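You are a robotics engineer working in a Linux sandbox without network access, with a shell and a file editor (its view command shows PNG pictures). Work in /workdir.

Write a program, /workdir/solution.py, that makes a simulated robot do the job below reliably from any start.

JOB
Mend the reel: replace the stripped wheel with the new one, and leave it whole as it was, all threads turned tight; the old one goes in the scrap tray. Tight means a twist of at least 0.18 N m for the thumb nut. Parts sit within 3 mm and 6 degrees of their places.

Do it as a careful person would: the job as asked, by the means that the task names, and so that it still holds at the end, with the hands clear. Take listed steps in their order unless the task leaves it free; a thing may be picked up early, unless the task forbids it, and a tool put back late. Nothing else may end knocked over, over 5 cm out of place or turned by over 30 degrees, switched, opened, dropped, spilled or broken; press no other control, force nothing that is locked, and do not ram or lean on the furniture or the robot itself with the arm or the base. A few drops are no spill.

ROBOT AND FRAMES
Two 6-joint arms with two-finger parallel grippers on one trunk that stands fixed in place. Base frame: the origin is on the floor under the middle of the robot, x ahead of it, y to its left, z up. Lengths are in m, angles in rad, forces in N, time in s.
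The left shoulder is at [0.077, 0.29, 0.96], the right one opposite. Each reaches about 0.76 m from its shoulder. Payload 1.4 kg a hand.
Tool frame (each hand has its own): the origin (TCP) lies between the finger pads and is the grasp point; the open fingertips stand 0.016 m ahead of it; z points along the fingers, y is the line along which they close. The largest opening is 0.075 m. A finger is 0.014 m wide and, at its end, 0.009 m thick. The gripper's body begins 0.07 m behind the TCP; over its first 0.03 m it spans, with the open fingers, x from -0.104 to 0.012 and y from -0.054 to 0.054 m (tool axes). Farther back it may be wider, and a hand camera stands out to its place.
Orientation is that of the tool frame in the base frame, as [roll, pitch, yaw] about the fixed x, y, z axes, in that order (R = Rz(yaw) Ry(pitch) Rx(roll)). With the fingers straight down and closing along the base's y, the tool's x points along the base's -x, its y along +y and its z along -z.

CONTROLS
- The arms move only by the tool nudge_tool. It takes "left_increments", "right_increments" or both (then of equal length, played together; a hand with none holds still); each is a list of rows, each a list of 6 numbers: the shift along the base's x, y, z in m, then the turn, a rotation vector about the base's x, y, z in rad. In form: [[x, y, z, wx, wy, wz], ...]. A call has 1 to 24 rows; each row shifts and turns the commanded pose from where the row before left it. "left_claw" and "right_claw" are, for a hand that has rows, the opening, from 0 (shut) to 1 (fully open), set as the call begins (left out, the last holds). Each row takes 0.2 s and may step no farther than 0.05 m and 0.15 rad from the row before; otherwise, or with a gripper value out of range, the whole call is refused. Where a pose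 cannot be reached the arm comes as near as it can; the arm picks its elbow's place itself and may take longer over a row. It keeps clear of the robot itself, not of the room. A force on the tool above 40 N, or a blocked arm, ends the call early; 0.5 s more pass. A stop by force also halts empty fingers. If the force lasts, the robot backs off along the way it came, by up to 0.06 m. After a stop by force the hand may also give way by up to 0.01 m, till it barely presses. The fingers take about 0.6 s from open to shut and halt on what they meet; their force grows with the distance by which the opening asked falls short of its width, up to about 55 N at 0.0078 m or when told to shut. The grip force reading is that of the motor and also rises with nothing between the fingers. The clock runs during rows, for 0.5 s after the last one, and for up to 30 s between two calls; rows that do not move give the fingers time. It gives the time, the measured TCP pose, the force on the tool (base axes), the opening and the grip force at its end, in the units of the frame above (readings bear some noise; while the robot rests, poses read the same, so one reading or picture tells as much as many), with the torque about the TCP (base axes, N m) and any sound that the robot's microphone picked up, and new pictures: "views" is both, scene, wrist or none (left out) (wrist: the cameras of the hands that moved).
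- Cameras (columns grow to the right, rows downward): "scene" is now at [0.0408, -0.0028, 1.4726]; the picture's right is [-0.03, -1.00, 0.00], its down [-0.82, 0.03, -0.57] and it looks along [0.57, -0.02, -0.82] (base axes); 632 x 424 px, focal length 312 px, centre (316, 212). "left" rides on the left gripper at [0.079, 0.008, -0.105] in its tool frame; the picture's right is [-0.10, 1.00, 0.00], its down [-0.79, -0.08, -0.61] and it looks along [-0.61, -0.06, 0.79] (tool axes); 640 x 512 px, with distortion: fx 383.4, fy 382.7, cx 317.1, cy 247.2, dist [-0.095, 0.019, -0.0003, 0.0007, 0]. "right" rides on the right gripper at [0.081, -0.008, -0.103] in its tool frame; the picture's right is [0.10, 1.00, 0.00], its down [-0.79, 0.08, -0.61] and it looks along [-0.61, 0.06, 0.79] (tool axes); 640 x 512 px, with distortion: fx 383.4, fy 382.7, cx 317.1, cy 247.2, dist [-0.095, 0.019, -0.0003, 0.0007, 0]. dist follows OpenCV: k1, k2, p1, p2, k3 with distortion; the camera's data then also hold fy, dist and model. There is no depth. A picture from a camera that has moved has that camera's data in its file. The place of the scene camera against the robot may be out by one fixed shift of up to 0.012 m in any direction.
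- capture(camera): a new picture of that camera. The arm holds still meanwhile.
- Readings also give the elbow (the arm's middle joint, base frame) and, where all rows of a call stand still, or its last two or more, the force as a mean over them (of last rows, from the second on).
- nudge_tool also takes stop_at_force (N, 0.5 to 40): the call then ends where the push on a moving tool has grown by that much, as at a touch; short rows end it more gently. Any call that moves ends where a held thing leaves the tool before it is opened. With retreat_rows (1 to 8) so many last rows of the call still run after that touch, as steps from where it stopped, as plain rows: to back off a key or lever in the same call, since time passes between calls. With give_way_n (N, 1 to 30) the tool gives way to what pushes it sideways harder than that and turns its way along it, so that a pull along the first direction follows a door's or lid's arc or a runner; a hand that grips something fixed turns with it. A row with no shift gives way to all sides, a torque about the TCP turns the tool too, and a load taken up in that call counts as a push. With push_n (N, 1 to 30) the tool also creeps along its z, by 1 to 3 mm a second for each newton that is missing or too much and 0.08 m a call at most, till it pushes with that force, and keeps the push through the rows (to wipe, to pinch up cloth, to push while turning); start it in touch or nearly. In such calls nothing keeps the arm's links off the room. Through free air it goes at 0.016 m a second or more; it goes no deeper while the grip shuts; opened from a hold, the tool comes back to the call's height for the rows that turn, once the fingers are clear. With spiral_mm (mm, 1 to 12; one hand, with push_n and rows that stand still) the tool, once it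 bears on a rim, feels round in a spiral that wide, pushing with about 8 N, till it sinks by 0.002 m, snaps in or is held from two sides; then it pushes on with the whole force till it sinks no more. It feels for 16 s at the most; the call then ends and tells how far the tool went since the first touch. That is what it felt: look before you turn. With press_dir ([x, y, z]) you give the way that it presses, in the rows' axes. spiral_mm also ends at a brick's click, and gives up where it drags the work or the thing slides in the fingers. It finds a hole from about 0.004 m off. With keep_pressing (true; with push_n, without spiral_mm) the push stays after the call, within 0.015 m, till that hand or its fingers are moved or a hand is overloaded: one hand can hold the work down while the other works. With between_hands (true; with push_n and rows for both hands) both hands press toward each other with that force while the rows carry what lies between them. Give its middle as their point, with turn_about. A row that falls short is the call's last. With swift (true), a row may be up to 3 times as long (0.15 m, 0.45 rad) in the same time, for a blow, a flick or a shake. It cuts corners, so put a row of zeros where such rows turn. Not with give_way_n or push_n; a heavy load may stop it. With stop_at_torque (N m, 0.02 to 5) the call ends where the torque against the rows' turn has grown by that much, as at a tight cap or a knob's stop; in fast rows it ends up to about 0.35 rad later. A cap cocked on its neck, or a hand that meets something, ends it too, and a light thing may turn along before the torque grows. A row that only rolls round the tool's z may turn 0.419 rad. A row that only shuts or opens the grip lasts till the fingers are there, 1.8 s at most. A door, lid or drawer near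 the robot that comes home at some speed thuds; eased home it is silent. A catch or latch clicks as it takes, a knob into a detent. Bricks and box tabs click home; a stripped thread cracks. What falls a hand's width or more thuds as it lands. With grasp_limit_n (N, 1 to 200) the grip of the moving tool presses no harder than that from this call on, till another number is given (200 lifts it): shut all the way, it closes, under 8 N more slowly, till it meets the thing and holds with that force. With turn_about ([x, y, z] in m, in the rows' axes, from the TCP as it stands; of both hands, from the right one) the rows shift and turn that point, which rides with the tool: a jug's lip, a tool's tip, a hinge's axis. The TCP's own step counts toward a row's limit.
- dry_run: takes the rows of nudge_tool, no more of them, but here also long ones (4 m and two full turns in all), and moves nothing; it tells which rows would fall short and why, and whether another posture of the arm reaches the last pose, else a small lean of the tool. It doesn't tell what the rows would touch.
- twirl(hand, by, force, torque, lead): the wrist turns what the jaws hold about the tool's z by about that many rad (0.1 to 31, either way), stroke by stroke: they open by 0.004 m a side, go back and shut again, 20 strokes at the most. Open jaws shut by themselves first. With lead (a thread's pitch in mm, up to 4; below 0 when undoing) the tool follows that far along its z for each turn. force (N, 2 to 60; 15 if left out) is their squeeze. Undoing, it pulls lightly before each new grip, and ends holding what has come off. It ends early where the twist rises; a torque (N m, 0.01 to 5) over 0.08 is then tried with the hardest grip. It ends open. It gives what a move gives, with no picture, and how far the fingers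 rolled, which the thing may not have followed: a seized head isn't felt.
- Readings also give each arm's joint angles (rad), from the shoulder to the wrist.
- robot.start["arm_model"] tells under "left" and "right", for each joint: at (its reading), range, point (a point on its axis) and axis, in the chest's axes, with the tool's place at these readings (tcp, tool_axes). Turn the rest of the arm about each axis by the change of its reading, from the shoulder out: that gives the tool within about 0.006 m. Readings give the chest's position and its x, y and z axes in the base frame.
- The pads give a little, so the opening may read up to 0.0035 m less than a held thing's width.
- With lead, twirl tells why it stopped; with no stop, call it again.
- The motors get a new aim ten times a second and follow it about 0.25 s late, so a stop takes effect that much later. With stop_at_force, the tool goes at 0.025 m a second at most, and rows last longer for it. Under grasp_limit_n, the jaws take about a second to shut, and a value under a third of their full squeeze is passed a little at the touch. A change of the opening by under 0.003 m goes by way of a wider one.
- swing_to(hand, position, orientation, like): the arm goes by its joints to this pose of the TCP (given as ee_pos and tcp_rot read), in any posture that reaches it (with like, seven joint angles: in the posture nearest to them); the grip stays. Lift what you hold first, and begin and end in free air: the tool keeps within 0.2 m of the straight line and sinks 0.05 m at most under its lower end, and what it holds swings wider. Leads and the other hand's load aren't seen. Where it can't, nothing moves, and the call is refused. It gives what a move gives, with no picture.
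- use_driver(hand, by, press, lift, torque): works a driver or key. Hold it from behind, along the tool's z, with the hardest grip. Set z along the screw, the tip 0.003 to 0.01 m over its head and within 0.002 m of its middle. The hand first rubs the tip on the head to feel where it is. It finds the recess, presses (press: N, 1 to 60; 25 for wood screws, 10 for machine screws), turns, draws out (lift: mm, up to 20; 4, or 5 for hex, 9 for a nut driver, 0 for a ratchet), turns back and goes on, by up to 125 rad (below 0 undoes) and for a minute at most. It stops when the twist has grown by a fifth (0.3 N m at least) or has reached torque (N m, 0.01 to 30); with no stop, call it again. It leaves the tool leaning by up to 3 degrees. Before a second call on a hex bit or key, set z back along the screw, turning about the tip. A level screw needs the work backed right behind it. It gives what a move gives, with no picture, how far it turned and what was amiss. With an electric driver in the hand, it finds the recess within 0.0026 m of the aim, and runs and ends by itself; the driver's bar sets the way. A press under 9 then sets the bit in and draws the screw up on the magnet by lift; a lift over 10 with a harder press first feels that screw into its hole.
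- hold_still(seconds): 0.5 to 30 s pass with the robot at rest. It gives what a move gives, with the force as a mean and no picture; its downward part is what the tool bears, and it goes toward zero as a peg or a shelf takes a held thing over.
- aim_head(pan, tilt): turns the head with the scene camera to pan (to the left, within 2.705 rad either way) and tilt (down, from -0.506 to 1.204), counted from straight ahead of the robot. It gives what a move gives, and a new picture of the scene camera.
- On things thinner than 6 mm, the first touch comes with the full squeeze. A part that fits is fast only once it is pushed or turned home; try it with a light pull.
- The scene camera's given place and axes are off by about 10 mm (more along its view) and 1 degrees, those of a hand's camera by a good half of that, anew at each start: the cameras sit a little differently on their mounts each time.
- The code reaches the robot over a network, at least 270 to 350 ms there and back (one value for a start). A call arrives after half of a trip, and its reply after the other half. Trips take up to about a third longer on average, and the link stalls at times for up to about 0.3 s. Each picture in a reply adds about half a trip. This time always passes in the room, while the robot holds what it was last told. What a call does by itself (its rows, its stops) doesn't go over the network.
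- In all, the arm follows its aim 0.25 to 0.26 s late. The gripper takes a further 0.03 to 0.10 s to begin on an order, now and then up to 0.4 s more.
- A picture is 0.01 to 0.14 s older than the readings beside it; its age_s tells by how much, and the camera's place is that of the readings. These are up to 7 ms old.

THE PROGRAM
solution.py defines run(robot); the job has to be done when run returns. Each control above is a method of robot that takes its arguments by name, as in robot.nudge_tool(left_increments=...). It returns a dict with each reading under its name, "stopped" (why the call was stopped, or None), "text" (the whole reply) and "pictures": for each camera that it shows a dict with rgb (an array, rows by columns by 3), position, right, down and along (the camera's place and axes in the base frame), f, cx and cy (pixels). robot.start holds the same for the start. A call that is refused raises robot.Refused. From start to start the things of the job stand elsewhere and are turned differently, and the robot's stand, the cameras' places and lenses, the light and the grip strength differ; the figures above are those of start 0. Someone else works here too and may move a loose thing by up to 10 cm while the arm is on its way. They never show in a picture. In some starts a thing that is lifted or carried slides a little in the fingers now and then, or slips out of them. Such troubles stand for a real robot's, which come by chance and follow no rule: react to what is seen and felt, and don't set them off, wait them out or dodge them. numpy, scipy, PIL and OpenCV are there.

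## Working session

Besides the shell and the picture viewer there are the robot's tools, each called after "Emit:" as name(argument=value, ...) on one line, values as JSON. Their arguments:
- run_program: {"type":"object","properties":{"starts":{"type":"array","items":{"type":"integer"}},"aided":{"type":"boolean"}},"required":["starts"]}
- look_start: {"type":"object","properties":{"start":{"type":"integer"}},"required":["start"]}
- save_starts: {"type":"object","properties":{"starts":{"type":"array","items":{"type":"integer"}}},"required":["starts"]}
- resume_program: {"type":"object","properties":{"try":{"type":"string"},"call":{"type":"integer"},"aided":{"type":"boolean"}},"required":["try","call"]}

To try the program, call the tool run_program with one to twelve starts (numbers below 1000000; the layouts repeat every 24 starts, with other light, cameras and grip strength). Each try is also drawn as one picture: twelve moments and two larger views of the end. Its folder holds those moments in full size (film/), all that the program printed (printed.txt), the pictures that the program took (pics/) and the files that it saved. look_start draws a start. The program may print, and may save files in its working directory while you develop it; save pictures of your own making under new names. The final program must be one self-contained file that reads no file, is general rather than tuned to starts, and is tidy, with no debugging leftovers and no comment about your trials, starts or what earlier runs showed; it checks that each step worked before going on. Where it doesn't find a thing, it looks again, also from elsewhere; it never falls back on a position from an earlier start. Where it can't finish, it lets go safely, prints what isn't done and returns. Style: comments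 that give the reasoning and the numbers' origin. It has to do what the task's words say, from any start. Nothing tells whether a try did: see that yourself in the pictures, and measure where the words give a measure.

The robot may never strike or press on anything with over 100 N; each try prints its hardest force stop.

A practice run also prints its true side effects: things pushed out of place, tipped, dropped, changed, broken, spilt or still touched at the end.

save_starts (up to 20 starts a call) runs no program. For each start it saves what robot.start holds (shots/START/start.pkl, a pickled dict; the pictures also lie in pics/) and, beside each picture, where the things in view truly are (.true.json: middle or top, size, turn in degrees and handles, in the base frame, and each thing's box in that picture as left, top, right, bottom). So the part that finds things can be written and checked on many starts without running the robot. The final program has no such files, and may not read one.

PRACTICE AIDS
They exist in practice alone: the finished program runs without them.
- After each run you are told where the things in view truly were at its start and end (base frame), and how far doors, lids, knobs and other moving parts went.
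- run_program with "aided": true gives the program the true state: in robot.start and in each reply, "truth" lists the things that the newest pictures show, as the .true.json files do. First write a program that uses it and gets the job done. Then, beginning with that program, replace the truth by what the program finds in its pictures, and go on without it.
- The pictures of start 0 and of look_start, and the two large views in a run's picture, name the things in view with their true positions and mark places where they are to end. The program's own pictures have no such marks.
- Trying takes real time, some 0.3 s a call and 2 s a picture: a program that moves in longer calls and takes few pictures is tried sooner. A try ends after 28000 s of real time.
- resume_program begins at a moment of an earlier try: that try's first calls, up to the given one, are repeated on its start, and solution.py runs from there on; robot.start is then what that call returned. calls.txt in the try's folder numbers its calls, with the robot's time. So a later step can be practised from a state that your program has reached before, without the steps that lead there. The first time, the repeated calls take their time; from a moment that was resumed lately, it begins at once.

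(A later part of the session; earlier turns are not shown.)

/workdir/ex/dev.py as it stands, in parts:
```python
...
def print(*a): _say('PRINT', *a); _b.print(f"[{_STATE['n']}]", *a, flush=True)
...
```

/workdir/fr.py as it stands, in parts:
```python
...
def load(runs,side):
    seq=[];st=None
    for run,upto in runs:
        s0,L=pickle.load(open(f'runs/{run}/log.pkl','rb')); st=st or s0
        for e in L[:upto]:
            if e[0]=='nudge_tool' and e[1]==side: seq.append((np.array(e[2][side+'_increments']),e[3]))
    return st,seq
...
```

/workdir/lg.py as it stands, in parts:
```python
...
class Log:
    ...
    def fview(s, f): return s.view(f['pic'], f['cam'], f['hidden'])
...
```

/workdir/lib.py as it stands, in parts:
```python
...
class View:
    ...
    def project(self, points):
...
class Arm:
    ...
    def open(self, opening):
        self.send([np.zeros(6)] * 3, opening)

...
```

Emit:
run_program(starts=[1003,1004,1005,1006,1007,1008,1009,1010,1011,1012,1013,1014], aided=true)

```text
start 1003: the program ran to its end; ended at 611 s after 268 calls; force stops 0; side effects: none; picture: runs/025_start1003/film.png
truly, at the start (base frame, m): reel case middle [0.451, -0.17, 0.785], turned -90.0 degrees; new wheel middle [0.465, -0.35, 0.752], turned -17.0 degrees; reel lid middle [0.44, -0.17, 0.79], turned -90.0 degrees; thumb nut middle [0.44, -0.17, 0.809], turned -90.0 degrees; scrap tray top [0.55, 0.02, 0.744], turned -90.0 degrees; scrap tray middle [0.55, 0.02, 0.755], turned -90.0 degrees; leaflet middle [0.725, -0.28, 0.873], turned -88.0 degrees
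truly, at the end (base frame, m): reel case middle [0.451, -0.171, 0.785], turned -89.0 degrees; new wheel middle [0.441, -0.171, 0.77], turned 12.0 degrees; reel lid middle [0.432, -0.183, 0.806], turned -68.0 degrees; thumb nut middle [0.437, -0.061, 0.747], turned 7.0 degrees; stripped wheel middle [0.537, 0.01, 0.756], turned -74.0 degrees; scrap tray top [0.55, 0.02, 0.744], turned -90.0 degrees; scrap tray middle [0.55, 0.02, 0.755], turned -90.0 degrees; leaflet middle [0.725, -0.28, 0.873], turned -88.0 degrees
[107] Trouble: the thumb nut has slipped out of the fingers.
[140] Trouble: the lid has slipped out of the fingers.
[245] Trouble: the lid has slipped out of the fingers.
[253] Trouble: the reel is not to be seen in its jig.
[258] Trouble: the reel is not to be seen in its jig.
[263] Trouble: the reel is not to be seen in its jig.
[268] Trouble: the reel is not to be seen in its jig.
[268] CRASH ); r = f(self, *a, **k)
                                     ~^^^^^^^^^^^^^^^
  File "solution.py", line 1634, in track_down
    view = self.come_over_post(arm, yaw, lean, FULL_OPENING)
  File "solution.py", line 1764, in g
    _say(name, *map(_brief, a)); r = f(self, *a, **k)
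                                     ~^^^^^^^^^^^^^^^
  File "solution.py", line 1355, in come_over_post
    raise Trouble("the reel is not to be seen in its jig")
<run_path>.Trouble: the reel is not to be seen in its jig

start 1004: the program ran to its end; ended at 756 s after 326 calls; force stops 0; side effects: none; picture: runs/025_start1004/film.png
truly, at the start (base frame, m): reel case middle [0.501, 0.03, 0.785], turned -90.0 degrees; new wheel middle [0.623, 0.092, 0.752], turned 156.0 degrees; reel lid middle [0.49, 0.03, 0.79], turned -90.0 degrees; thumb nut middle [0.49, 0.03, 0.809], turned -90.0 degrees; scrap tray top [0.6, 0.22, 0.744], turned -90.0 degrees; scrap tray middle [0.6, 0.22, 0.755], turned -90.0 degrees
truly, at the end (base frame, m): reel case middle [0.501, 0.029, 0.785], turned -89.0 degrees; new wheel middle [0.491, 0.029, 0.77], turned 154.0 degrees; reel lid middle [0.442, 0.166, 0.759], turned -73.0 degrees; thumb nut middle [0.485, 0.164, 0.747], turned -105.0 degrees; stripped wheel middle [0.577, 0.224, 0.756], turned -64.0 degrees; scrap tray middle [0.6, 0.22, 0.755], turned -90.0 degrees; leaflet middle [0.786, -0.019, 0.873], turned -93.0 degrees
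[214] Trouble: the new wheel has slipped out of the fingers.
[285] Trouble: the lid has slipped out of the fingers.
[302] Trouble: the lid is not where it was.
[308] Trouble: the lid is not where it was.
[314] Trouble: the lid is not where it was.
[320] Trouble: the lid is not where it was.
[326] Trouble: the lid is not where it was.
[326] CRASH                               ~^^^^^^^^^^^^^^^
  File "solution.py", line 1620, in move
    self.take_from_bench(arm, part, place, yaw, lean)
    ~~~~~~~~~~~~~~~~~~~~^^^^^^^^^^^^^^^^^^^^^^^^^^^^^
  File "solution.py", line 1764, in g
    _say(name, *map(_brief, a)); r = f(self, *a, **k)
                                     ~^^^^^^^^^^^^^^^
  File "solution.py", line 1397, in take_from_bench
    raise Trouble(f"the {part.name} is not where it was")
<run_path>.Trouble: the lid is not where it was

start 1005: the program ran to its end; ended at 502 s after 204 calls; force stops 0; side effects: none; picture: runs/025_start1005/film.png
truly, at the start (base frame, m): reel case middle [0.501, -0.17, 0.785], turned -90.0 degrees; new wheel middle [0.587, -0.262, 0.752], turned 101.0 degrees; reel lid middle [0.49, -0.17, 0.79], turned -90.0 degrees; thumb nut middle [0.49, -0.17, 0.809], turned -90.0 degrees; scrap tray top [0.6, 0.02, 0.744], turned -90.0 degrees; scrap tray middle [0.6, 0.02, 0.755], turned -90.0 degrees
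truly, at the end (base frame, m): reel case middle [0.501, -0.171, 0.785], turned -89.0 degrees; new wheel middle [0.587, -0.262, 0.752], turned 101.0 degrees; reel lid middle [0.459, -0.256, 0.761], turned -52.0 degrees; thumb nut middle [0.473, -0.038, 0.747], turned -39.0 degrees; stripped wheel middle [0.594, 0.016, 0.756], turned -84.0 degrees; scrap tray top [0.6, 0.02, 0.744], turned -90.0 degrees
[139] Trouble: the lid has slipped out of the fingers.
[177] Trouble: the stripped wheel has slipped out of the fingers.
[191] Trouble: no hand can bring the stripped wheel to its place.
[193] Trouble: no hand can bring the stripped wheel to its place.
[198] Trouble: the stripped wheel is not where it was.
[202] Trouble: no hand can bring the stripped wheel to its place.
[204] Trouble: no hand can bring the stripped wheel to its place.
[204] CRASH ^^^^^^^^^^^
  File "solution.py", line 1619, in move
    arm, lean, yaw, errand = self.route(part, place, False)
                             ~~~~~~~~~~^^^^^^^^^^^^^^^^^^^^
  File "solution.py", line 1764, in g
    _say(name, *map(_brief, a)); r = f(self, *a, **k)
                                     ~^^^^^^^^^^^^^^^
  File "solution.py", line 1326, in route
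    raise Trouble(f"no hand can bring the {part.name} to its place")
<run_path>.Trouble: no hand can bring the stripped wheel to its place

start 1006: the program ran to its end; ended at 551 s after 222 calls; force stops 0; side effects: none; picture: runs/025_start1006/film.png
truly, at the start (base frame, m): reel case middle [0.501, -0.07, 0.785], turned -90.0 degrees; new wheel middle [0.502, -0.266, 0.752], turned 125.0 degrees; reel lid middle [0.49, -0.07, 0.79], turned -90.0 degrees; thumb nut middle [0.49, -0.07, 0.809], turned -90.0 degrees; scrap tray top [0.6, 0.12, 0.744], turned -90.0 degrees; scrap tray middle [0.6, 0.12, 0.755], turned -90.0 degrees
truly, at the end (base frame, m): reel case middle [0.501, -0.071, 0.785], turned -89.0 degrees; new wheel middle [0.502, -0.266, 0.752], turned 125.0 degrees; reel lid middle [0.439, -0.262, 0.751], turned -113.0 degrees; thumb nut middle [0.485, -0.195, 0.747], turned -112.0 degrees; stripped wheel middle [0.478, 0.036, 0.756], turned -17.0 degrees; scrap tray top [0.6, 0.12, 0.744], turned -90.0 degrees; scrap tray middle [0.6, 0.12, 0.755], turned -90.0 degrees; leaflet middle [0.782, -0.173, 0.873], turned -87.0 degrees
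[137] Trouble: the lid has slipped out of the fingers.
[173] Trouble: the stripped wheel has slipped out of the fingers.
[194] Trouble: the stripped wheel is not where it was.
[201] Trouble: the stripped wheel is not where it was.
[208] Trouble: the stripped wheel is not where it was.
[215] Trouble: the stripped wheel is not where it was.
[222] Trouble: the stripped wheel is not where it was.
[222] CRASH                    ~^^^^^^^^^^^^^^^
  File "solution.py", line 1620, in move
    self.take_from_bench(arm, part, place, yaw, lean)
    ~~~~~~~~~~~~~~~~~~~~^^^^^^^^^^^^^^^^^^^^^^^^^^^^^
  File "solution.py", line 1764, in g
    _say(name, *map(_brief, a)); r = f(self, *a, **k)
                                     ~^^^^^^^^^^^^^^^
  File "solution.py", line 1397, in take_from_bench
    raise Trouble(f"the {part.name} is not where it was")
<run_path>.Trouble: the stripped wheel is not where it was

start 1007: the program ran to its end; ended at 783 s after 349 calls; force stops 0; side effects: none; picture: runs/025_start1007/film.png
truly, at the start (base frame, m): reel case middle [0.451, -0.17, 0.785], turned -90.0 degrees; new wheel middle [0.511, -0.324, 0.752], turned -98.0 degrees; reel lid middle [0.44, -0.17, 0.79], turned -90.0 degrees; thumb nut middle [0.44, -0.17, 0.809], turned -90.0 degrees; scrap tray top [0.55, 0.02, 0.744], turned -90.0 degrees; scrap tray middle [0.55, 0.02, 0.755], turned -90.0 degrees
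truly, at the end (base frame, m): reel case middle [0.453, -0.17, 0.785], turned -90.0 degrees; new wheel middle [0.442, -0.17, 0.77], turned -74.0 degrees; reel lid middle [0.442, -0.17, 0.79], turned -85.0 degrees; thumb nut middle [0.374, 0.127, 0.754], turned 134.0 degrees; stripped wheel middle [0.535, 0.031, 0.756], turned -73.0 degrees; scrap tray top [0.55, 0.02, 0.744], turned -90.0 degrees; scrap tray middle [0.55, 0.02, 0.755], turned -90.0 degrees
[103] Trouble: the thumb nut has slipped out of the fingers.
[136] Trouble: the lid has slipped out of the fingers.
[150] Trouble: the reel is not to be seen in its jig.
[207] Trouble: the stripped wheel has slipped out of the fingers.
[333] Trouble: the thumb nut is not where it was.
[341] Trouble: the thumb nut is not where it was.
[349] Trouble: the thumb nut is not where it was.
[349] CRASH                         ~^^^^^^^^^^^^^^^
  File "solution.py", line 1620, in move
    self.take_from_bench(arm, part, place, yaw, lean)
    ~~~~~~~~~~~~~~~~~~~~^^^^^^^^^^^^^^^^^^^^^^^^^^^^^
  File "solution.py", line 1764, in g
    _say(name, *map(_brief, a)); r = f(self, *a, **k)
                                     ~^^^^^^^^^^^^^^^
  File "solution.py", line 1397, in take_from_bench
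    raise Trouble(f"the {part.name} is not where it was")
<run_path>.Trouble: the thumb nut is not where it was

start 1008: the program ran to its end; ended at 916 s after 409 calls; force stops 0; side effects: none; picture: runs/025_start1008/film.png
truly, at the start (base frame, m): reel case middle [0.501, 0.03, 0.785], turned -90.0 degrees; new wheel middle [0.548, -0.18, 0.752], turned 139.0 degrees; reel lid middle [0.49, 0.03, 0.79], turned -90.0 degrees; thumb nut middle [0.49, 0.03, 0.809], turned -90.0 degrees; scrap tray top [0.6, 0.22, 0.744], turned -90.0 degrees; scrap tray middle [0.6, 0.22, 0.755], turned -90.0 degrees
truly, at the end (base frame, m): reel case middle [0.501, 0.031, 0.785], turned -91.0 degrees; reel lid middle [0.491, 0.031, 0.79], turned -86.0 degrees; thumb nut middle [0.491, 0.031, 0.817], turned -116.0 degrees; stripped wheel middle [0.579, 0.224, 0.756], turned -63.0 degrees; scrap tray top [0.6, 0.22, 0.744], turned -90.0 degrees; scrap tray middle [0.6, 0.22, 0.755], turned -90.0 degrees
[244] Trouble: the new wheel has slipped out of the fingers.
[273] Trouble: the new wheel has slipped out of the fingers.

start 1009: the program ran to its end; ended at 720 s after 309 calls; force stops 0; side effects: none; picture: runs/025_start1009/film.png
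truly, at the start (base frame, m): reel case middle [0.501, -0.07, 0.785], turned -90.0 degrees; new wheel middle [0.548, -0.223, 0.752], turned 80.0 degrees; reel lid middle [0.49, -0.07, 0.79], turned -90.0 degrees; thumb nut middle [0.49, -0.07, 0.809], turned -90.0 degrees; scrap tray top [0.6, 0.12, 0.744], turned -90.0 degrees; scrap tray middle [0.6, 0.12, 0.755], turned -90.0 degrees
truly, at the end (base frame, m): reel case middle [0.501, -0.07, 0.785], turned -89.0 degrees; new wheel middle [0.49, -0.07, 0.77], turned 93.0 degrees; reel lid middle [0.46, -0.248, 0.759], turned -109.0 degrees; thumb nut middle [0.463, -0.204, 0.748], turned -112.0 degrees; stripped wheel middle [0.603, 0.12, 0.756], turned -56.0 degrees; scrap tray top [0.6, 0.12, 0.744], turned -90.0 degrees; leaflet middle [0.721, -0.19, 0.873], turned -88.0 degrees; scrap tray middle [0.6, 0.12, 0.755], turned -90.0 degrees
[138] Trouble: the lid has slipped out of the fingers.
[204] Trouble: the new wheel has slipped out of the fingers.
[236] Trouble: the new wheel has slipped out of the fingers.
[291] Trouble: the lid is not where it was.
[297] Trouble: the lid is not where it was.
[303] Trouble: the lid is not where it was.
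[309] Trouble: the lid is not where it was.
[309] CRASH                               ~^^^^^^^^^^^^^^^
  File "solution.py", line 1620, in move
    self.take_from_bench(arm, part, place, yaw, lean)
    ~~~~~~~~~~~~~~~~~~~~^^^^^^^^^^^^^^^^^^^^^^^^^^^^^
  File "solution.py", line 1764, in g
    _say(name, *map(_brief, a)); r = f(self, *a, **k)
                                     ~^^^^^^^^^^^^^^^
  File "solution.py", line 1397, in take_from_bench
    raise Trouble(f"the {part.name} is not where it was")
<run_path>.Trouble: the lid is not where it was

start 1010: the program ran to its end; ended at 899 s after 396 calls; force stops 0; side effects: none; picture: runs/025_start1010/film.png
truly, at the start (base frame, m): reel case middle [0.501, 0.03, 0.785], turned -90.0 degrees; new wheel middle [0.611, -0.06, 0.752], turned -140.0 degrees; reel lid middle [0.49, 0.03, 0.79], turned -90.0 degrees; thumb nut middle [0.49, 0.03, 0.809], turned -90.0 degrees; scrap tray top [0.6, 0.22, 0.744], turned -90.0 degrees; scrap tray middle [0.6, 0.22, 0.755], turned -90.0 degrees
truly, at the end (base frame, m): reel case middle [0.503, 0.03, 0.785], turned -90.0 degrees; reel lid middle [0.492, 0.03, 0.79], turned -84.0 degrees; thumb nut middle [0.492, 0.03, 0.817], turned -42.0 degrees; stripped wheel middle [0.586, 0.229, 0.756], turned -60.0 degrees; scrap tray top [0.603, 0.226, 0.744], turned -89.0 degrees
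[108] Trouble: the thumb nut has slipped out of the fingers.
[169] Trouble: the stripped wheel has slipped out of the fingers.
[197] Trouble: the fingers closed to 0 mm, not on the stripped wheel.
[225] Trouble: the stripped wheel has slipped out of the fingers.
[246] Trouble: the stripped wheel is not where it was.

start 1011: the program ran to its end; ended at 706 s after 294 calls; force stops 0; side effects: none; picture: runs/025_start1011/film.png
truly, at the start (base frame, m): reel case middle [0.501, -0.12, 0.785], turned -90.0 degrees; new wheel middle [0.45, -0.248, 0.752], turned -26.0 degrees; reel lid middle [0.49, -0.12, 0.79], turned -90.0 degrees; thumb nut middle [0.49, -0.12, 0.809], turned -90.0 degrees; scrap tray top [0.6, 0.07, 0.744], turned -90.0 degrees; scrap tray middle [0.6, 0.07, 0.755], turned -90.0 degrees
truly, at the end (base frame, m): reel case middle [0.501, -0.12, 0.785], turned -90.0 degrees; new wheel middle [0.472, -0.202, 0.762], turned -22.0 degrees; reel lid middle [0.552, -0.267, 0.751], turned -106.0 degrees; thumb nut middle [0.481, 0.01, 0.747], turned -42.0 degrees; stripped wheel middle [0.581, 0.053, 0.756], turned -39.0 degrees; scrap tray top [0.6, 0.07, 0.744], turned -90.0 degrees; leaflet middle [0.713, -0.238, 0.873], turned -81.0 degrees; scrap tray middle [0.6, 0.07, 0.755], turned -90.0 degrees
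[167] Trouble: the stripped wheel has slipped out of the fingers.
[229] Trouble: the new wheel has slipped out of the fingers.
[259] Trouble: the new wheel has slipped out of the fingers.
[276] Trouble: the new wheel is not where it was.
[282] Trouble: the new wheel is not where it was.
[288] Trouble: the new wheel is not where it was.
[294] Trouble: the new wheel is not where it was.
[294] CRASH                         ~^^^^^^^^^^^^^^^
  File "solution.py", line 1620, in move
    self.take_from_bench(arm, part, place, yaw, lean)
    ~~~~~~~~~~~~~~~~~~~~^^^^^^^^^^^^^^^^^^^^^^^^^^^^^
  File "solution.py", line 1764, in g
    _say(name, *map(_brief, a)); r = f(self, *a, **k)
                                     ~^^^^^^^^^^^^^^^
  File "solution.py", line 1397, in take_from_bench
    raise Trouble(f"the {part.name} is not where it was")
<run_path>.Trouble: the new wheel is not where it was

start 1012: the program ran to its end; ended at 550 s after 231 calls; force stops 0; side effects: none; picture: runs/025_start1012/film.png
truly, at the start (base frame, m): reel case middle [0.501, -0.17, 0.785], turned -90.0 degrees; new wheel middle [0.483, -0.319, 0.752], turned 164.0 degrees; reel lid middle [0.49, -0.17, 0.79], turned -90.0 degrees; thumb nut middle [0.49, -0.17, 0.809], turned -90.0 degrees; scrap tray top [0.6, 0.02, 0.744], turned -90.0 degrees; scrap tray middle [0.6, 0.02, 0.755], turned -90.0 degrees
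truly, at the end (base frame, m): reel case middle [0.5, -0.171, 0.785], turned -89.0 degrees; new wheel middle [0.483, -0.319, 0.752], turned 164.0 degrees; reel lid middle [0.434, 0.002, 0.751], turned -65.0 degrees; thumb nut middle [0.478, -0.058, 0.747], turned -27.0 degrees; stripped wheel middle [0.589, 0.017, 0.756], turned -77.0 degrees; scrap tray top [0.6, 0.02, 0.744], turned -90.0 degrees; leaflet middle [0.765, -0.277, 0.873], turned -88.0 degrees
[114] Trouble: the thumb nut has slipped out of the fingers.
[148] Trouble: the lid has slipped out of the fingers.
[172] Trouble: the lid is not to be seen on the post.
[204] Trouble: the stripped wheel has slipped out of the fingers.
[222] Trouble: the stripped wheel is not where it was.
[226] Trouble: no hand can bring the stripped wheel to its place.
[231] Trouble: the stripped wheel is not where it was.
[231] CRASH                    ~^^^^^^^^^^^^^^^
  File "solution.py", line 1620, in move
    self.take_from_bench(arm, part, place, yaw, lean)
    ~~~~~~~~~~~~~~~~~~~~^^^^^^^^^^^^^^^^^^^^^^^^^^^^^
  File "solution.py", line 1764, in g
    _say(name, *map(_brief, a)); r = f(self, *a, **k)
                                     ~^^^^^^^^^^^^^^^
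  File "solution.py", line 1397, in take_from_bench
    raise Trouble(f"the {part.name} is not where it was")
<run_path>.Trouble: the stripped wheel is not where it was

start 1013: the program ran to its end; ended at 870 s after 405 calls; force stops 0; side effects: none; picture: runs/025_start1013/film.png
truly, at the start (base frame, m): reel case middle [0.401, -0.17, 0.785], turned -90.0 degrees; new wheel middle [0.386, -0.32, 0.752], turned 152.0 degrees; reel lid middle [0.39, -0.17, 0.79], turned -90.0 degrees; thumb nut middle [0.39, -0.17, 0.809], turned -90.0 degrees; scrap tray top [0.5, 0.02, 0.744], turned -90.0 degrees; scrap tray middle [0.5, 0.02, 0.755], turned -90.0 degrees; leaflet middle [0.651, -0.281, 0.873], turned -100.0 degrees
truly, at the end (base frame, m): reel case middle [0.402, -0.17, 0.785], turned -90.0 degrees; new wheel middle [0.391, -0.171, 0.77], turned 173.0 degrees; reel lid middle [0.391, -0.17, 0.79], turned -88.0 degrees; thumb nut middle [0.339, -0.191, 0.761], turned -139.0 degrees; stripped wheel middle [0.488, 0.011, 0.756], turned -74.0 degrees; scrap tray top [0.5, 0.02, 0.744], turned -90.0 degrees; leaflet middle [0.651, -0.281, 0.873], turned -100.0 degrees
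[104] Trouble: the thumb nut has slipped out of the fingers.
[205] Trouble: the new wheel has slipped out of the fingers.
[278] The thumb nut is held up 5 mm above its seat; lining it up again.
[287] The thumb nut is held up 5 mm above its seat; lining it up again.
[303] The thumb nut is held up 5 mm above its seat; lining it up again.
[312] The thumb nut is held up 5 mm above its seat; lining it up again.
[320] Trouble: the thumb nut has slipped out of the fingers.
[339] Trouble: the thumb nut is not where it was.
[389] Trouble: the thumb nut is not to be seen on the post.
[398] Trouble: the thumb nut is not where it was.
[405] Trouble: the thumb nut is not where it was.
[405] CRASH                         ~^^^^^^^^^^^^^^^
  File "solution.py", line 1620, in move
    self.take_from_bench(arm, part, place, yaw, lean)
    ~~~~~~~~~~~~~~~~~~~~^^^^^^^^^^^^^^^^^^^^^^^^^^^^^
  File "solution.py", line 1764, in g
    _say(name, *map(_brief, a)); r = f(self, *a, **k)
                                     ~^^^^^^^^^^^^^^^
  File "solution.py", line 1397, in take_from_bench
    raise Trouble(f"the {part.name} is not where it was")
<run_path>.Trouble: the thumb nut is not where it was

start 1014: the program ran to its end; ended at 429 s after 180 calls; force stops 0; side effects: reel nut on the floor; picture: runs/025_start1014/film.png
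truly, at the start (base frame, m): reel case middle [0.501, -0.07, 0.785], turned -90.0 degrees; new wheel middle [0.493, -0.207, 0.752], turned 125.0 degrees; reel lid middle [0.49, -0.07, 0.79], turned -90.0 degrees; thumb nut middle [0.49, -0.07, 0.809], turned -90.0 degrees; scrap tray top [0.6, 0.12, 0.744], turned -90.0 degrees; scrap tray middle [0.6, 0.12, 0.755], turned -90.0 degrees
truly, at the end (base frame, m): reel case middle [0.5, -0.071, 0.785], turned -89.0 degrees; new wheel middle [0.493, -0.207, 0.752], turned 125.0 degrees; reel lid middle [0.458, -0.022, 0.782], turned -86.0 degrees; thumb nut middle [0.5, -0.109, 0.007], turned -21.0 degrees; stripped wheel middle [0.489, -0.071, 0.77], turned -88.0 degrees; scrap tray top [0.6, 0.12, 0.744], turned -90.0 degrees; scrap tray middle [0.6, 0.12, 0.755], turned -90.0 degrees; leaflet middle [0.785, -0.121, 0.873], turned -86.0 degrees
[114] Trouble: the thumb nut has slipped out of the fingers.
[146] Trouble: the lid has slipped out of the fingers.
[160] Trouble: the reel is not to be seen in its jig.
[165] Trouble: the reel is not to be seen in its jig.
[170] Trouble: the reel is not to be seen in its jig.
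[175] Trouble: the reel is not to be seen in its jig.
[180] Trouble: the reel is not to be seen in its jig.
[180] CRASH ); r = f(self, *a, **k)
                                     ~^^^^^^^^^^^^^^^
  File "solution.py", line 1634, in track_down
    view = self.come_over_post(arm, yaw, lean, FULL_OPENING)
  File "solution.py", line 1764, in g
    _say(name, *map(_brief, a)); r = f(self, *a, **k)
                                     ~^^^^^^^^^^^^^^^
  File "solution.py", line 1355, in come_over_post
    raise Trouble("the reel is not to be seen in its jig")
<run_path>.Trouble: the reel is not to be seen in its jig
```

```bash
cd /workdir; for d in runs/025_start*; do echo "== ${d#runs/025_start}"; grep -E "DROP|LANDED2" $d/log.txt | awk '/DROP/{printf "\n%s", $0; n=0; next} {if(n==0) printf "  => %s", $0; n++}' | sed -E 's/\[ *[0-9]+ +[0-9.]+\] //g; s/LANDED2 [a-z ]+//; s/array//; s/ +/ /g; s/\.[0-9]+//g' | grep . ; done
```

```text
== 1003
DROP thumb nut at [-5 70 67] row 8 of 16 => (([ 3, 98, 17]), 'tilt', 180) pic 115
DROP lid at [ -69 -142 32] row 1 of 6 => (([ -63, -151, 21]), 'tilt', 0) pic 151
== 1004
DROP new wheel at [129 66 34] row 0 of 18
DROP lid at [-51 134 50] row 5 of 18 => (([-39, 122, 8]), 'tilt', 13) pic 293
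== 1005
DROP lid at [ -2 -40 84 ] row 4 of 15 => (([-16, -84, -9]), 'tilt', 17) pic 147
DROP stripped wheel at [100 182 29] row 2 of 6
== 1006
DROP lid at [ -52 -191 50 ] row 16 of 22 => (([ -49, -165, -5]), 'tilt', 0) pic 145
DROP stripped wheel at [24 48 81] row 5 of 17 => (([-10, 132, -0]), 'tilt', 124) pic 182
== 1007
DROP thumb nut at [ 0 10 90] row 2 of 16 => (([-62, 298, 13]), 'tilt', 90) pic 112
DROP lid at [ 0 -1 80] row 0 of 4 => (([ 3, 0, 49]), 'tilt', 0) pic 144
DROP stripped wheel at [102 183 45] row 1 of 6
== 1008
DROP new wheel at [ 40 -142 51] row 6 of 19 => (([ 70, -134, 2]), 'tilt', 0) pic 252
DROP new wheel at [ 37 -143 28] row 7 of 10 => (([ 68, -135, 2]), 'tilt', 0) pic 281
DROP new wheel at [ 37 -142 -0] row 0 of 6
== 1009
DROP lid at [ -27 -176 51] row 14 of 20 => (([ -23, -197, 20]), 'tilt', 13) pic 146
DROP new wheel at [ 58 -153 12] row 2 of 10 => (([ 62, -173, 13]), 'tilt', 0) pic 213
DROP new wheel at [ 59 -153 32. ] row 1 of 19 => (([ 62, -172, 13]), 'tilt', 0) pic 244
== 1010
DROP thumb nut at [ -4 106 48] row 12 of 16 => (([ 1, 97, 16]), 'tilt', 0) pic 117
DROP stripped wheel at [ 54 105 64] row 10 of 19 => (([60, 95, 21]), 'tilt', 0) pic 177
DROP stripped wheel at [ 82 168 36] row 7 of 12 => (([ 88, 159, 25]), 'tilt', 0) pic 233
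== 1011
DROP stripped wheel at [28 61 77] row 6 of 18 => (([ 31, 108, 12]), 'tilt', 0) pic 176
DROP new wheel at [ -34 -104 46] row 3 of 17 => (([-26, -90, 12]), 'tilt', 0) pic 237
DROP new wheel at [-23 -69 53] row 4 of 15 => (([-10, -68, 22]), 'tilt', 26) pic 267
== 1012
DROP thumb nut at [-12 112 48] row 12 of 16 => (([ -8 , 104, -13]), 'tilt', 0) pic 122
DROP lid at [-58 170 42] row 15 of 18 => (([-52 , 164, -9]), 'tilt', 0) pic 156
DROP stripped wheel at [ 90 182 24] row 4 of 6
== 1013
DROP thumb nut at [-7 79 60] row 9 of 16 => (([-10, 111, 7]), 'tilt', 180) pic 113
DROP new wheel at [ 0 -0 79] row 0 of 5 => (([ 2, -0, 30]), 'tilt', 0) pic 215
DROP thumb nut at [ 0 0 78] row 0 of 4 => (([66, 60, 21]), 'tilt', 180) pic 330
== 1014
DROP thumb nut at [-29 62 67] row 7 of 15 => (([ 17, -40, -731]), 'tilt', 180) pic 123
DROP lid at [-26 42 82] row 5 of 15 => (([-24, 46, 43]), 'tilt', 30) pic 154
```

```bash
cd /workdir && grep -c DROP runs/025_start*/log.txt | tr '\n' ' '; echo; grep -c "PRINT.*slipped" runs/025_start*/log.txt | tr '\n' ' '; echo; awk '$2>=228 && $2<=250' runs/025_start1003/log.txt | sed -E 's/ +/ /g' | cut -c1-200 | grep -v plate | head -50
```

```text
runs/025_start1003/log.txt:2 runs/025_start1004/log.txt:2 runs/025_start1005/log.txt:2 runs/025_start1006/log.txt:2 runs/025_start1007/log.txt:3 runs/025_start1008/log.txt:3 runs/025_start1009/log.txt:3 runs/025_start1010/log.txt:3 runs/025_start1011/log.txt:3 runs/025_start1012/log.txt:3 runs/025_start1013/log.txt:3 runs/025_start1014/log.txt:2 
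runs/025_start1003/log.txt:3 runs/025_start1004/log.txt:2 runs/025_start1005/log.txt:2 runs/025_start1006/log.txt:2 runs/025_start1007/log.txt:3 runs/025_start1008/log.txt:2 runs/025_start1009/log.txt:3 runs/025_start1010/log.txt:3 runs/025_start1011/log.txt:3 runs/025_start1012/log.txt:3 runs/025_start1013/log.txt:3 runs/025_start1014/log.txt:2 
[ 228 548.4] mv r 15 by[-181.48 -218.65 156.46] err[0.16 1.56 1.64] [ 0.01 -0.88 0.18] w39.8 tw-0.05 
[ 229 549.8] seek -> [ 364. -301. 730.]
[ 229 549.8] route lid [ 364. -301. 730.] False
[ 229 549.8] route -> (right, 0.262, -0.004, partial)
[ 229 549.8] take_from_bench right lid [ 364. -301. 730.] -0.004 0.262
[ 230 553.9] mv r 12 by[ 111.7 76.99 -204.38] err[-0.46 0.4 0.17] [ 0.01 0.13 -0.08] w39.8 tw0.05 
[ 232 555.6] fit lid ok n133 sh0.88 st0.2 at[ -68.74 -141.69 -0.03] tilt[-0.14 -0.06] d[ 0.15 -0.14 -0.03] T[ 370. -311. 751.] y-106 t0
[ 233 558.8] mv r 4 by[ 0.05 -0.98 -19.36] err[ 0.9 -0.47 0.78] [ 0.15 -0.18 0.06] w74.9 tw-0.06 
[ 234 558.8] fit lid ok n131 sh0.86 st0.4 at[ -68.55 -141.73 -0.1 ] tilt[-0.16 0.11] d[ 0.19 -0.04 -0.1 ] T[ 370. -311. 751.] y-106 t0
[ 236 563.9] mv r 3 by[ -0.01 0.57 -13.47] err[-0.05 0.44 -0.33] [-0.14 -0.26 -0.11] w41.8 tw0.03 
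[ 237 563.9] fit lid ok n116 sh0.82 st0.3 at[ -68.35 -141.71 -0.07] tilt[-0.23 0.03] d[ 0.19 0.02 -0.07] T[ 370. -311. 751.] y-106 t0
[ 238 566.6] mv r 3 by[ 0.31 -0.57 -5.57] err[ 0.95 -0.55 -0.46] [ 0.09 -0.16 -0.07] w41.8 tw-0.01 
[ 239 568.3] mv r 3 by[-0.95 0.55 0.46] err[-1.42 -0.97 0.67] [-0.06 -0.02 -0.04] w41.8 tw0.02 
[ 240 570.0] mv r 3 by[ 1.42 0.97 -0.67] err[-0.48 0.08 0.41] [-0.01 -0.11 0.07] w41.8 tw-0.01 
[ 242 574.5] mv r 5 by[ 0. 0. 12.] err[-0.43 0.15 -0.9 ] [0.04 0.15 0.01] w24.9 tw0.02 
[ 243 574.5] fit lid ok n104 sh0.90 st0.5 at[ -69. -140.94 10.9 ] tilt[ 0.07 -0.03] d[-0.22 -0.12 -0.1 ] T[ 369. -311. 763.] y-106 t0
[ 244 578.4] mv r 9 by[ 0. 0. 28.] err[ 0.22 0.04 -0.74] [ 0.01 -0.02 0.03] w24.9 tw0.00 
[ 244 578.4] set_on_post 0.358
[ 245 582.4] !! nudge_tool stopped in row 16 (right hand): the held thing left the tool; the commanded pose is now the measured one []
[ 245 582.4] PRINT Trouble: the lid has slipped out of the fingers.
[ 245 582.4] TRUTH {'reel case': ([451.0, -171.0, 785.0], 0), 'new wheel': ([441.0, -171.0, 770.0], 0), 'scrap tray': ([550.0, 20.0, 755.0], 0), 'leaflet': ([725.0, -280.0, 873.0], 0), 'thumb nut': ([
[ 246 582.4] TRUTH {'reel case': ([451.0, -171.0, 785.0], 0), 'new wheel': ([441.0, -171.0, 770.0], 0), 'scrap tray': ([550.0, 20.0, 755.0], 0), 'leaflet': ([725.0, -280.0, 873.0], 0), 'thumb nut': ([
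[ 246 582.4] back_off
[ 248 586.0] track_down
[ 248 586.0] come_over_post right 0.358 0.262 0.075
[ 249 587.9] mv r 4 by[-1.42 -0.97 -3.3 ] err[-1.69 -1.67 -1.2 ] [-0.31 0.1 0.05] w41.7 tw0.00 
```

```bash
cd /workdir && python - <<'EOF'
import pickle, numpy as np, cv2
np.set_printoptions(precision=4, suppress=True, linewidth=200)
d=pickle.load(open('runs/025_start1003/log.pkl','rb'))
n,k,r=d['log'][244]
rows=np.array(k['right_increments']); print(len(rows), np.cumsum(rows[:,:3],0)[[5,10,12,13,14,15,-1]]*1000)
print(r['text'][:900]); print(d['log'][243][2]['right_ee_pos'])
for i in (245,249,250,251):
    for t in d['log'][i][2].get('truth') or []:
        if 'lid' in t['name']: print(i,t)
ims=[cv2.imdecode(d['pics'][p]['rgb'],1)[...,::-1] for p in sorted(d['pics']) if 246<=p<=253]
print([p for p in sorted(d['pics']) if 246<=p<=253])
cv2.imwrite('tmp.png', np.hstack([cv2.resize(i,(640,512)) for i in ims[:2]]))
EOF
```

```text
18 [[ 25.3123  61.5815  12.0906]
 [ 53.4669 124.0646  40.7105]
 [ 62.7057 143.9468  43.2163]
 [ 67.249  149.0764  40.9065]
 [ 67.4069 149.1344  40.7736]
 [ 62.7417 147.4944  36.8148]
 [ 62.74   147.4943  36.722 ]]
clock: 582.4
left_ee_pos: [0.2604, 0.3715, 1.0109]
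left_tcp_rot: [-3.11, 0.002, -2.803]
left_force: [0.1, -0.2, -1.0]
left_ft_torque: [-0.04, -0.01, -0.01]
left_width: 0.0752
left_finger_force: 0.1
left_joint angles: [-0.363, -0.052, 0.0, 1.754, 1.44, 1.539, -0.024]
left_elbow: [0.067, 0.3046, 1.2236]
right_ee_pos: [0.4385, -0.1639, 0.8606]
right_tcp_rot: [3.11, 0.316, -2.873]
right_force: [3.8, 0.8, 1.3]
right_ft_torque: [0.04, 0.08, 0.04]
right_width: 0.0
right_finger_force: 0.0
right_joint angles: [0.333, 0.452, 0.0, 1.745, 0.628, 1.559, 0.059]
right_elbow: [0.1913, -0.2553, 1.1974]
right joints allow a turn about the tool's z of: [2.094, -2.094]
chest position: [0.0001, -0.0001, 0.96]
chest axes: [[1.0, 0.0, 0.0], [0.0, 1.0, 0.0], [0.0, 0.0, 1.0]]
head pan, tilt: [-0.099, 0.949]
stopped in row 16 (right hand): the held thing left the tool; the commanded pose is now the measured one
[0.3686, -0.3106, 0.8097]
245 {'name': 'reel lid', 'centre': [0.432, -0.183, 0.806], 'size': [0.08, 0.08, 0.023], 'yaw': -68.0, 'tilt': 67, 'foot_top_z': [0.751, 0.86]}
249 {'name': 'reel lid', 'centre': [0.432, -0.183, 0.806], 'size': [0.08, 0.08, 0.023], 'yaw': -68.0, 'tilt': 67, 'foot_top_z': [0.751, 0.86]}
250 {'name': 'reel lid', 'centre': [0.432, -0.183, 0.806], 'size': [0.08, 0.08, 0.023], 'yaw': -68.0, 'tilt': 67, 'foot_top_z': [0.751, 0.86]}
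251 {'name': 'reel lid', 'centre': [0.432, -0.183, 0.806], 'size': [0.08, 0.08, 0.023], 'yaw': -68.0, 'tilt': 67, 'foot_top_z': [0.751, 0.86]}
[246, 251, 253]
```

View /workdir/tmp.png

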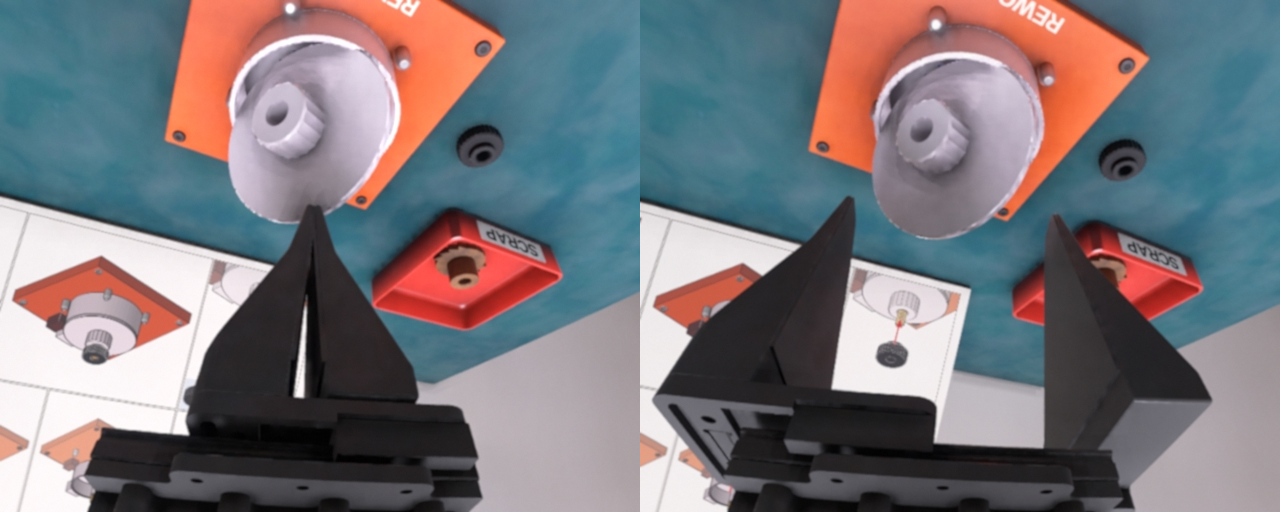

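```bash
cd /workdir && cat lg.py | head -50; cat > t20.py <<'EOF'
import pickle, numpy as np, cv2
from lg import *
sel=[(1003,115),(1007,112),(1006,182),(1005,147),(1014,154),(1011,267),(1004,293),(1013,330),(1010,233)]
tiles=[]
for s,p in sel:
    L=Log(f'025_start{s}')
    f=[f for f in L.fits if f['name']=='lost' and f['pic']>p][0]
    v=L.fview(f); t=f['truth'][{'lid':'reel lid'}.get(f['part'],f['part'])]
    c=v.project(np.array(t['centre'])); im=np.clip(v.rgb,0,255).astype(np.uint8)
    x,y=int(np.clip(c[0],130,510)),int(np.clip(c[1],110,400))
    tiles.append(cv2.resize(im[y-110:y+110,x-130:x+130,::-1],None,fx=1.6,fy=1.6,interpolation=cv2.INTER_CUBIC))
cv2.imwrite('tmp.png',np.vstack([np.hstack(tiles[i:i+3]) for i in (0,3,6)]))
EOF
python t20.py
```

```text
from dv import *
class Log:
    def __init__(s, run):
        d = glob.glob(f'runs/{run}*')[0]
        s.__dict__.update(pickle.load(open(d + '/log.pkl', 'rb')))
    def view(s, n, cam=None, hidden=None):
        p = dict(s.pics[n]); p['rgb'] = cv2.imdecode(p['rgb'], -1)
        v = View(p, cam)
        if hidden is not None: v.hidden = np.unpackbits(hidden)[:v.hidden.size].reshape(v.hidden.shape)
        return v
    def at(s, n, name=None): return [f for f in s.fits if f['pic'] == n and (name is None or f['name'] == name)]
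    def fview(s, f): return s.view(f['pic'], f['cam'], f['hidden'])
    def show(self, f, **k):
        class F: found = f['found']; agrees = f['agrees']
        k.setdefault('at', f['frame'][:3, 3]); im = draw(self.fview(f), [F], **k)
        cv2.putText(im, f"{f['pic']} {f['name']} {'ok' if f['sure'] else 'NO'}", (3, 14), 0, 0.5, (0, 255, 255), 1)
        return im
PARTS = {p.name: p for p in (OLD_WHEEL, NEW_WHEEL, LID, NUT, CASE)}Traceback (most recent call last):
  File "/workdir/t20.py", line 7, in <module>
    f=[f for f in L.fits if f['name']=='lost' and f['pic']>p][0]
      ~~~~~~~~~~~~~~~~~~~~~~~~~~~~~~~~~~~~~~~~~~~~~~~~~~~~~~~^^^
IndexError: list index out of range
```

View /workdir/tmp.png

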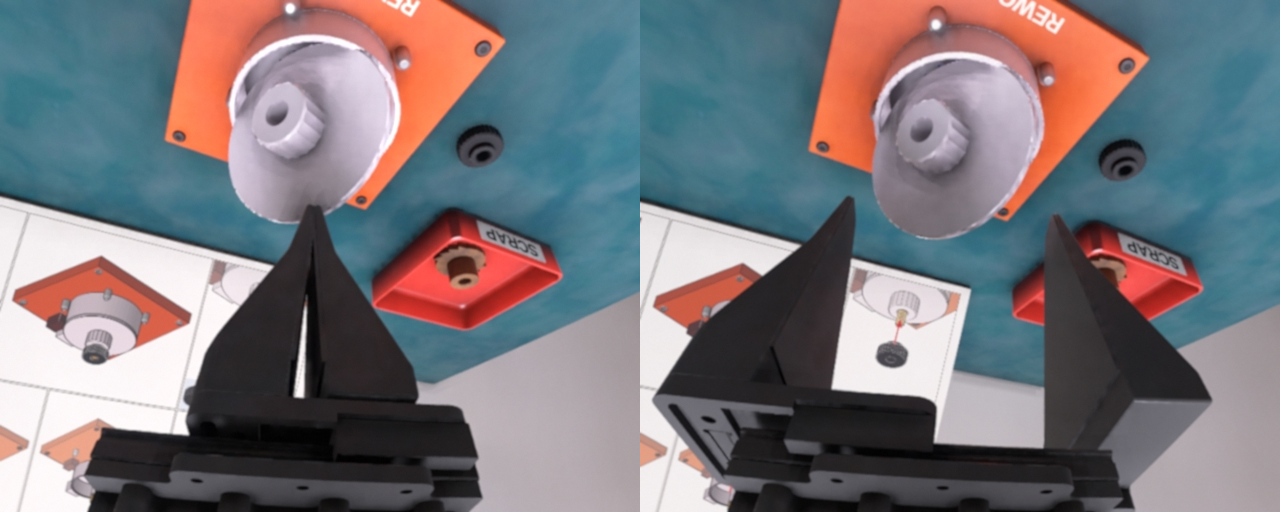

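```bash
cd /workdir && sed -i "s/and f\['pic'\]>p\]\[0\]/and p<=f['pic']<p+5][-1]/" t20.py && python t20.py
```

```text
(no output)
```

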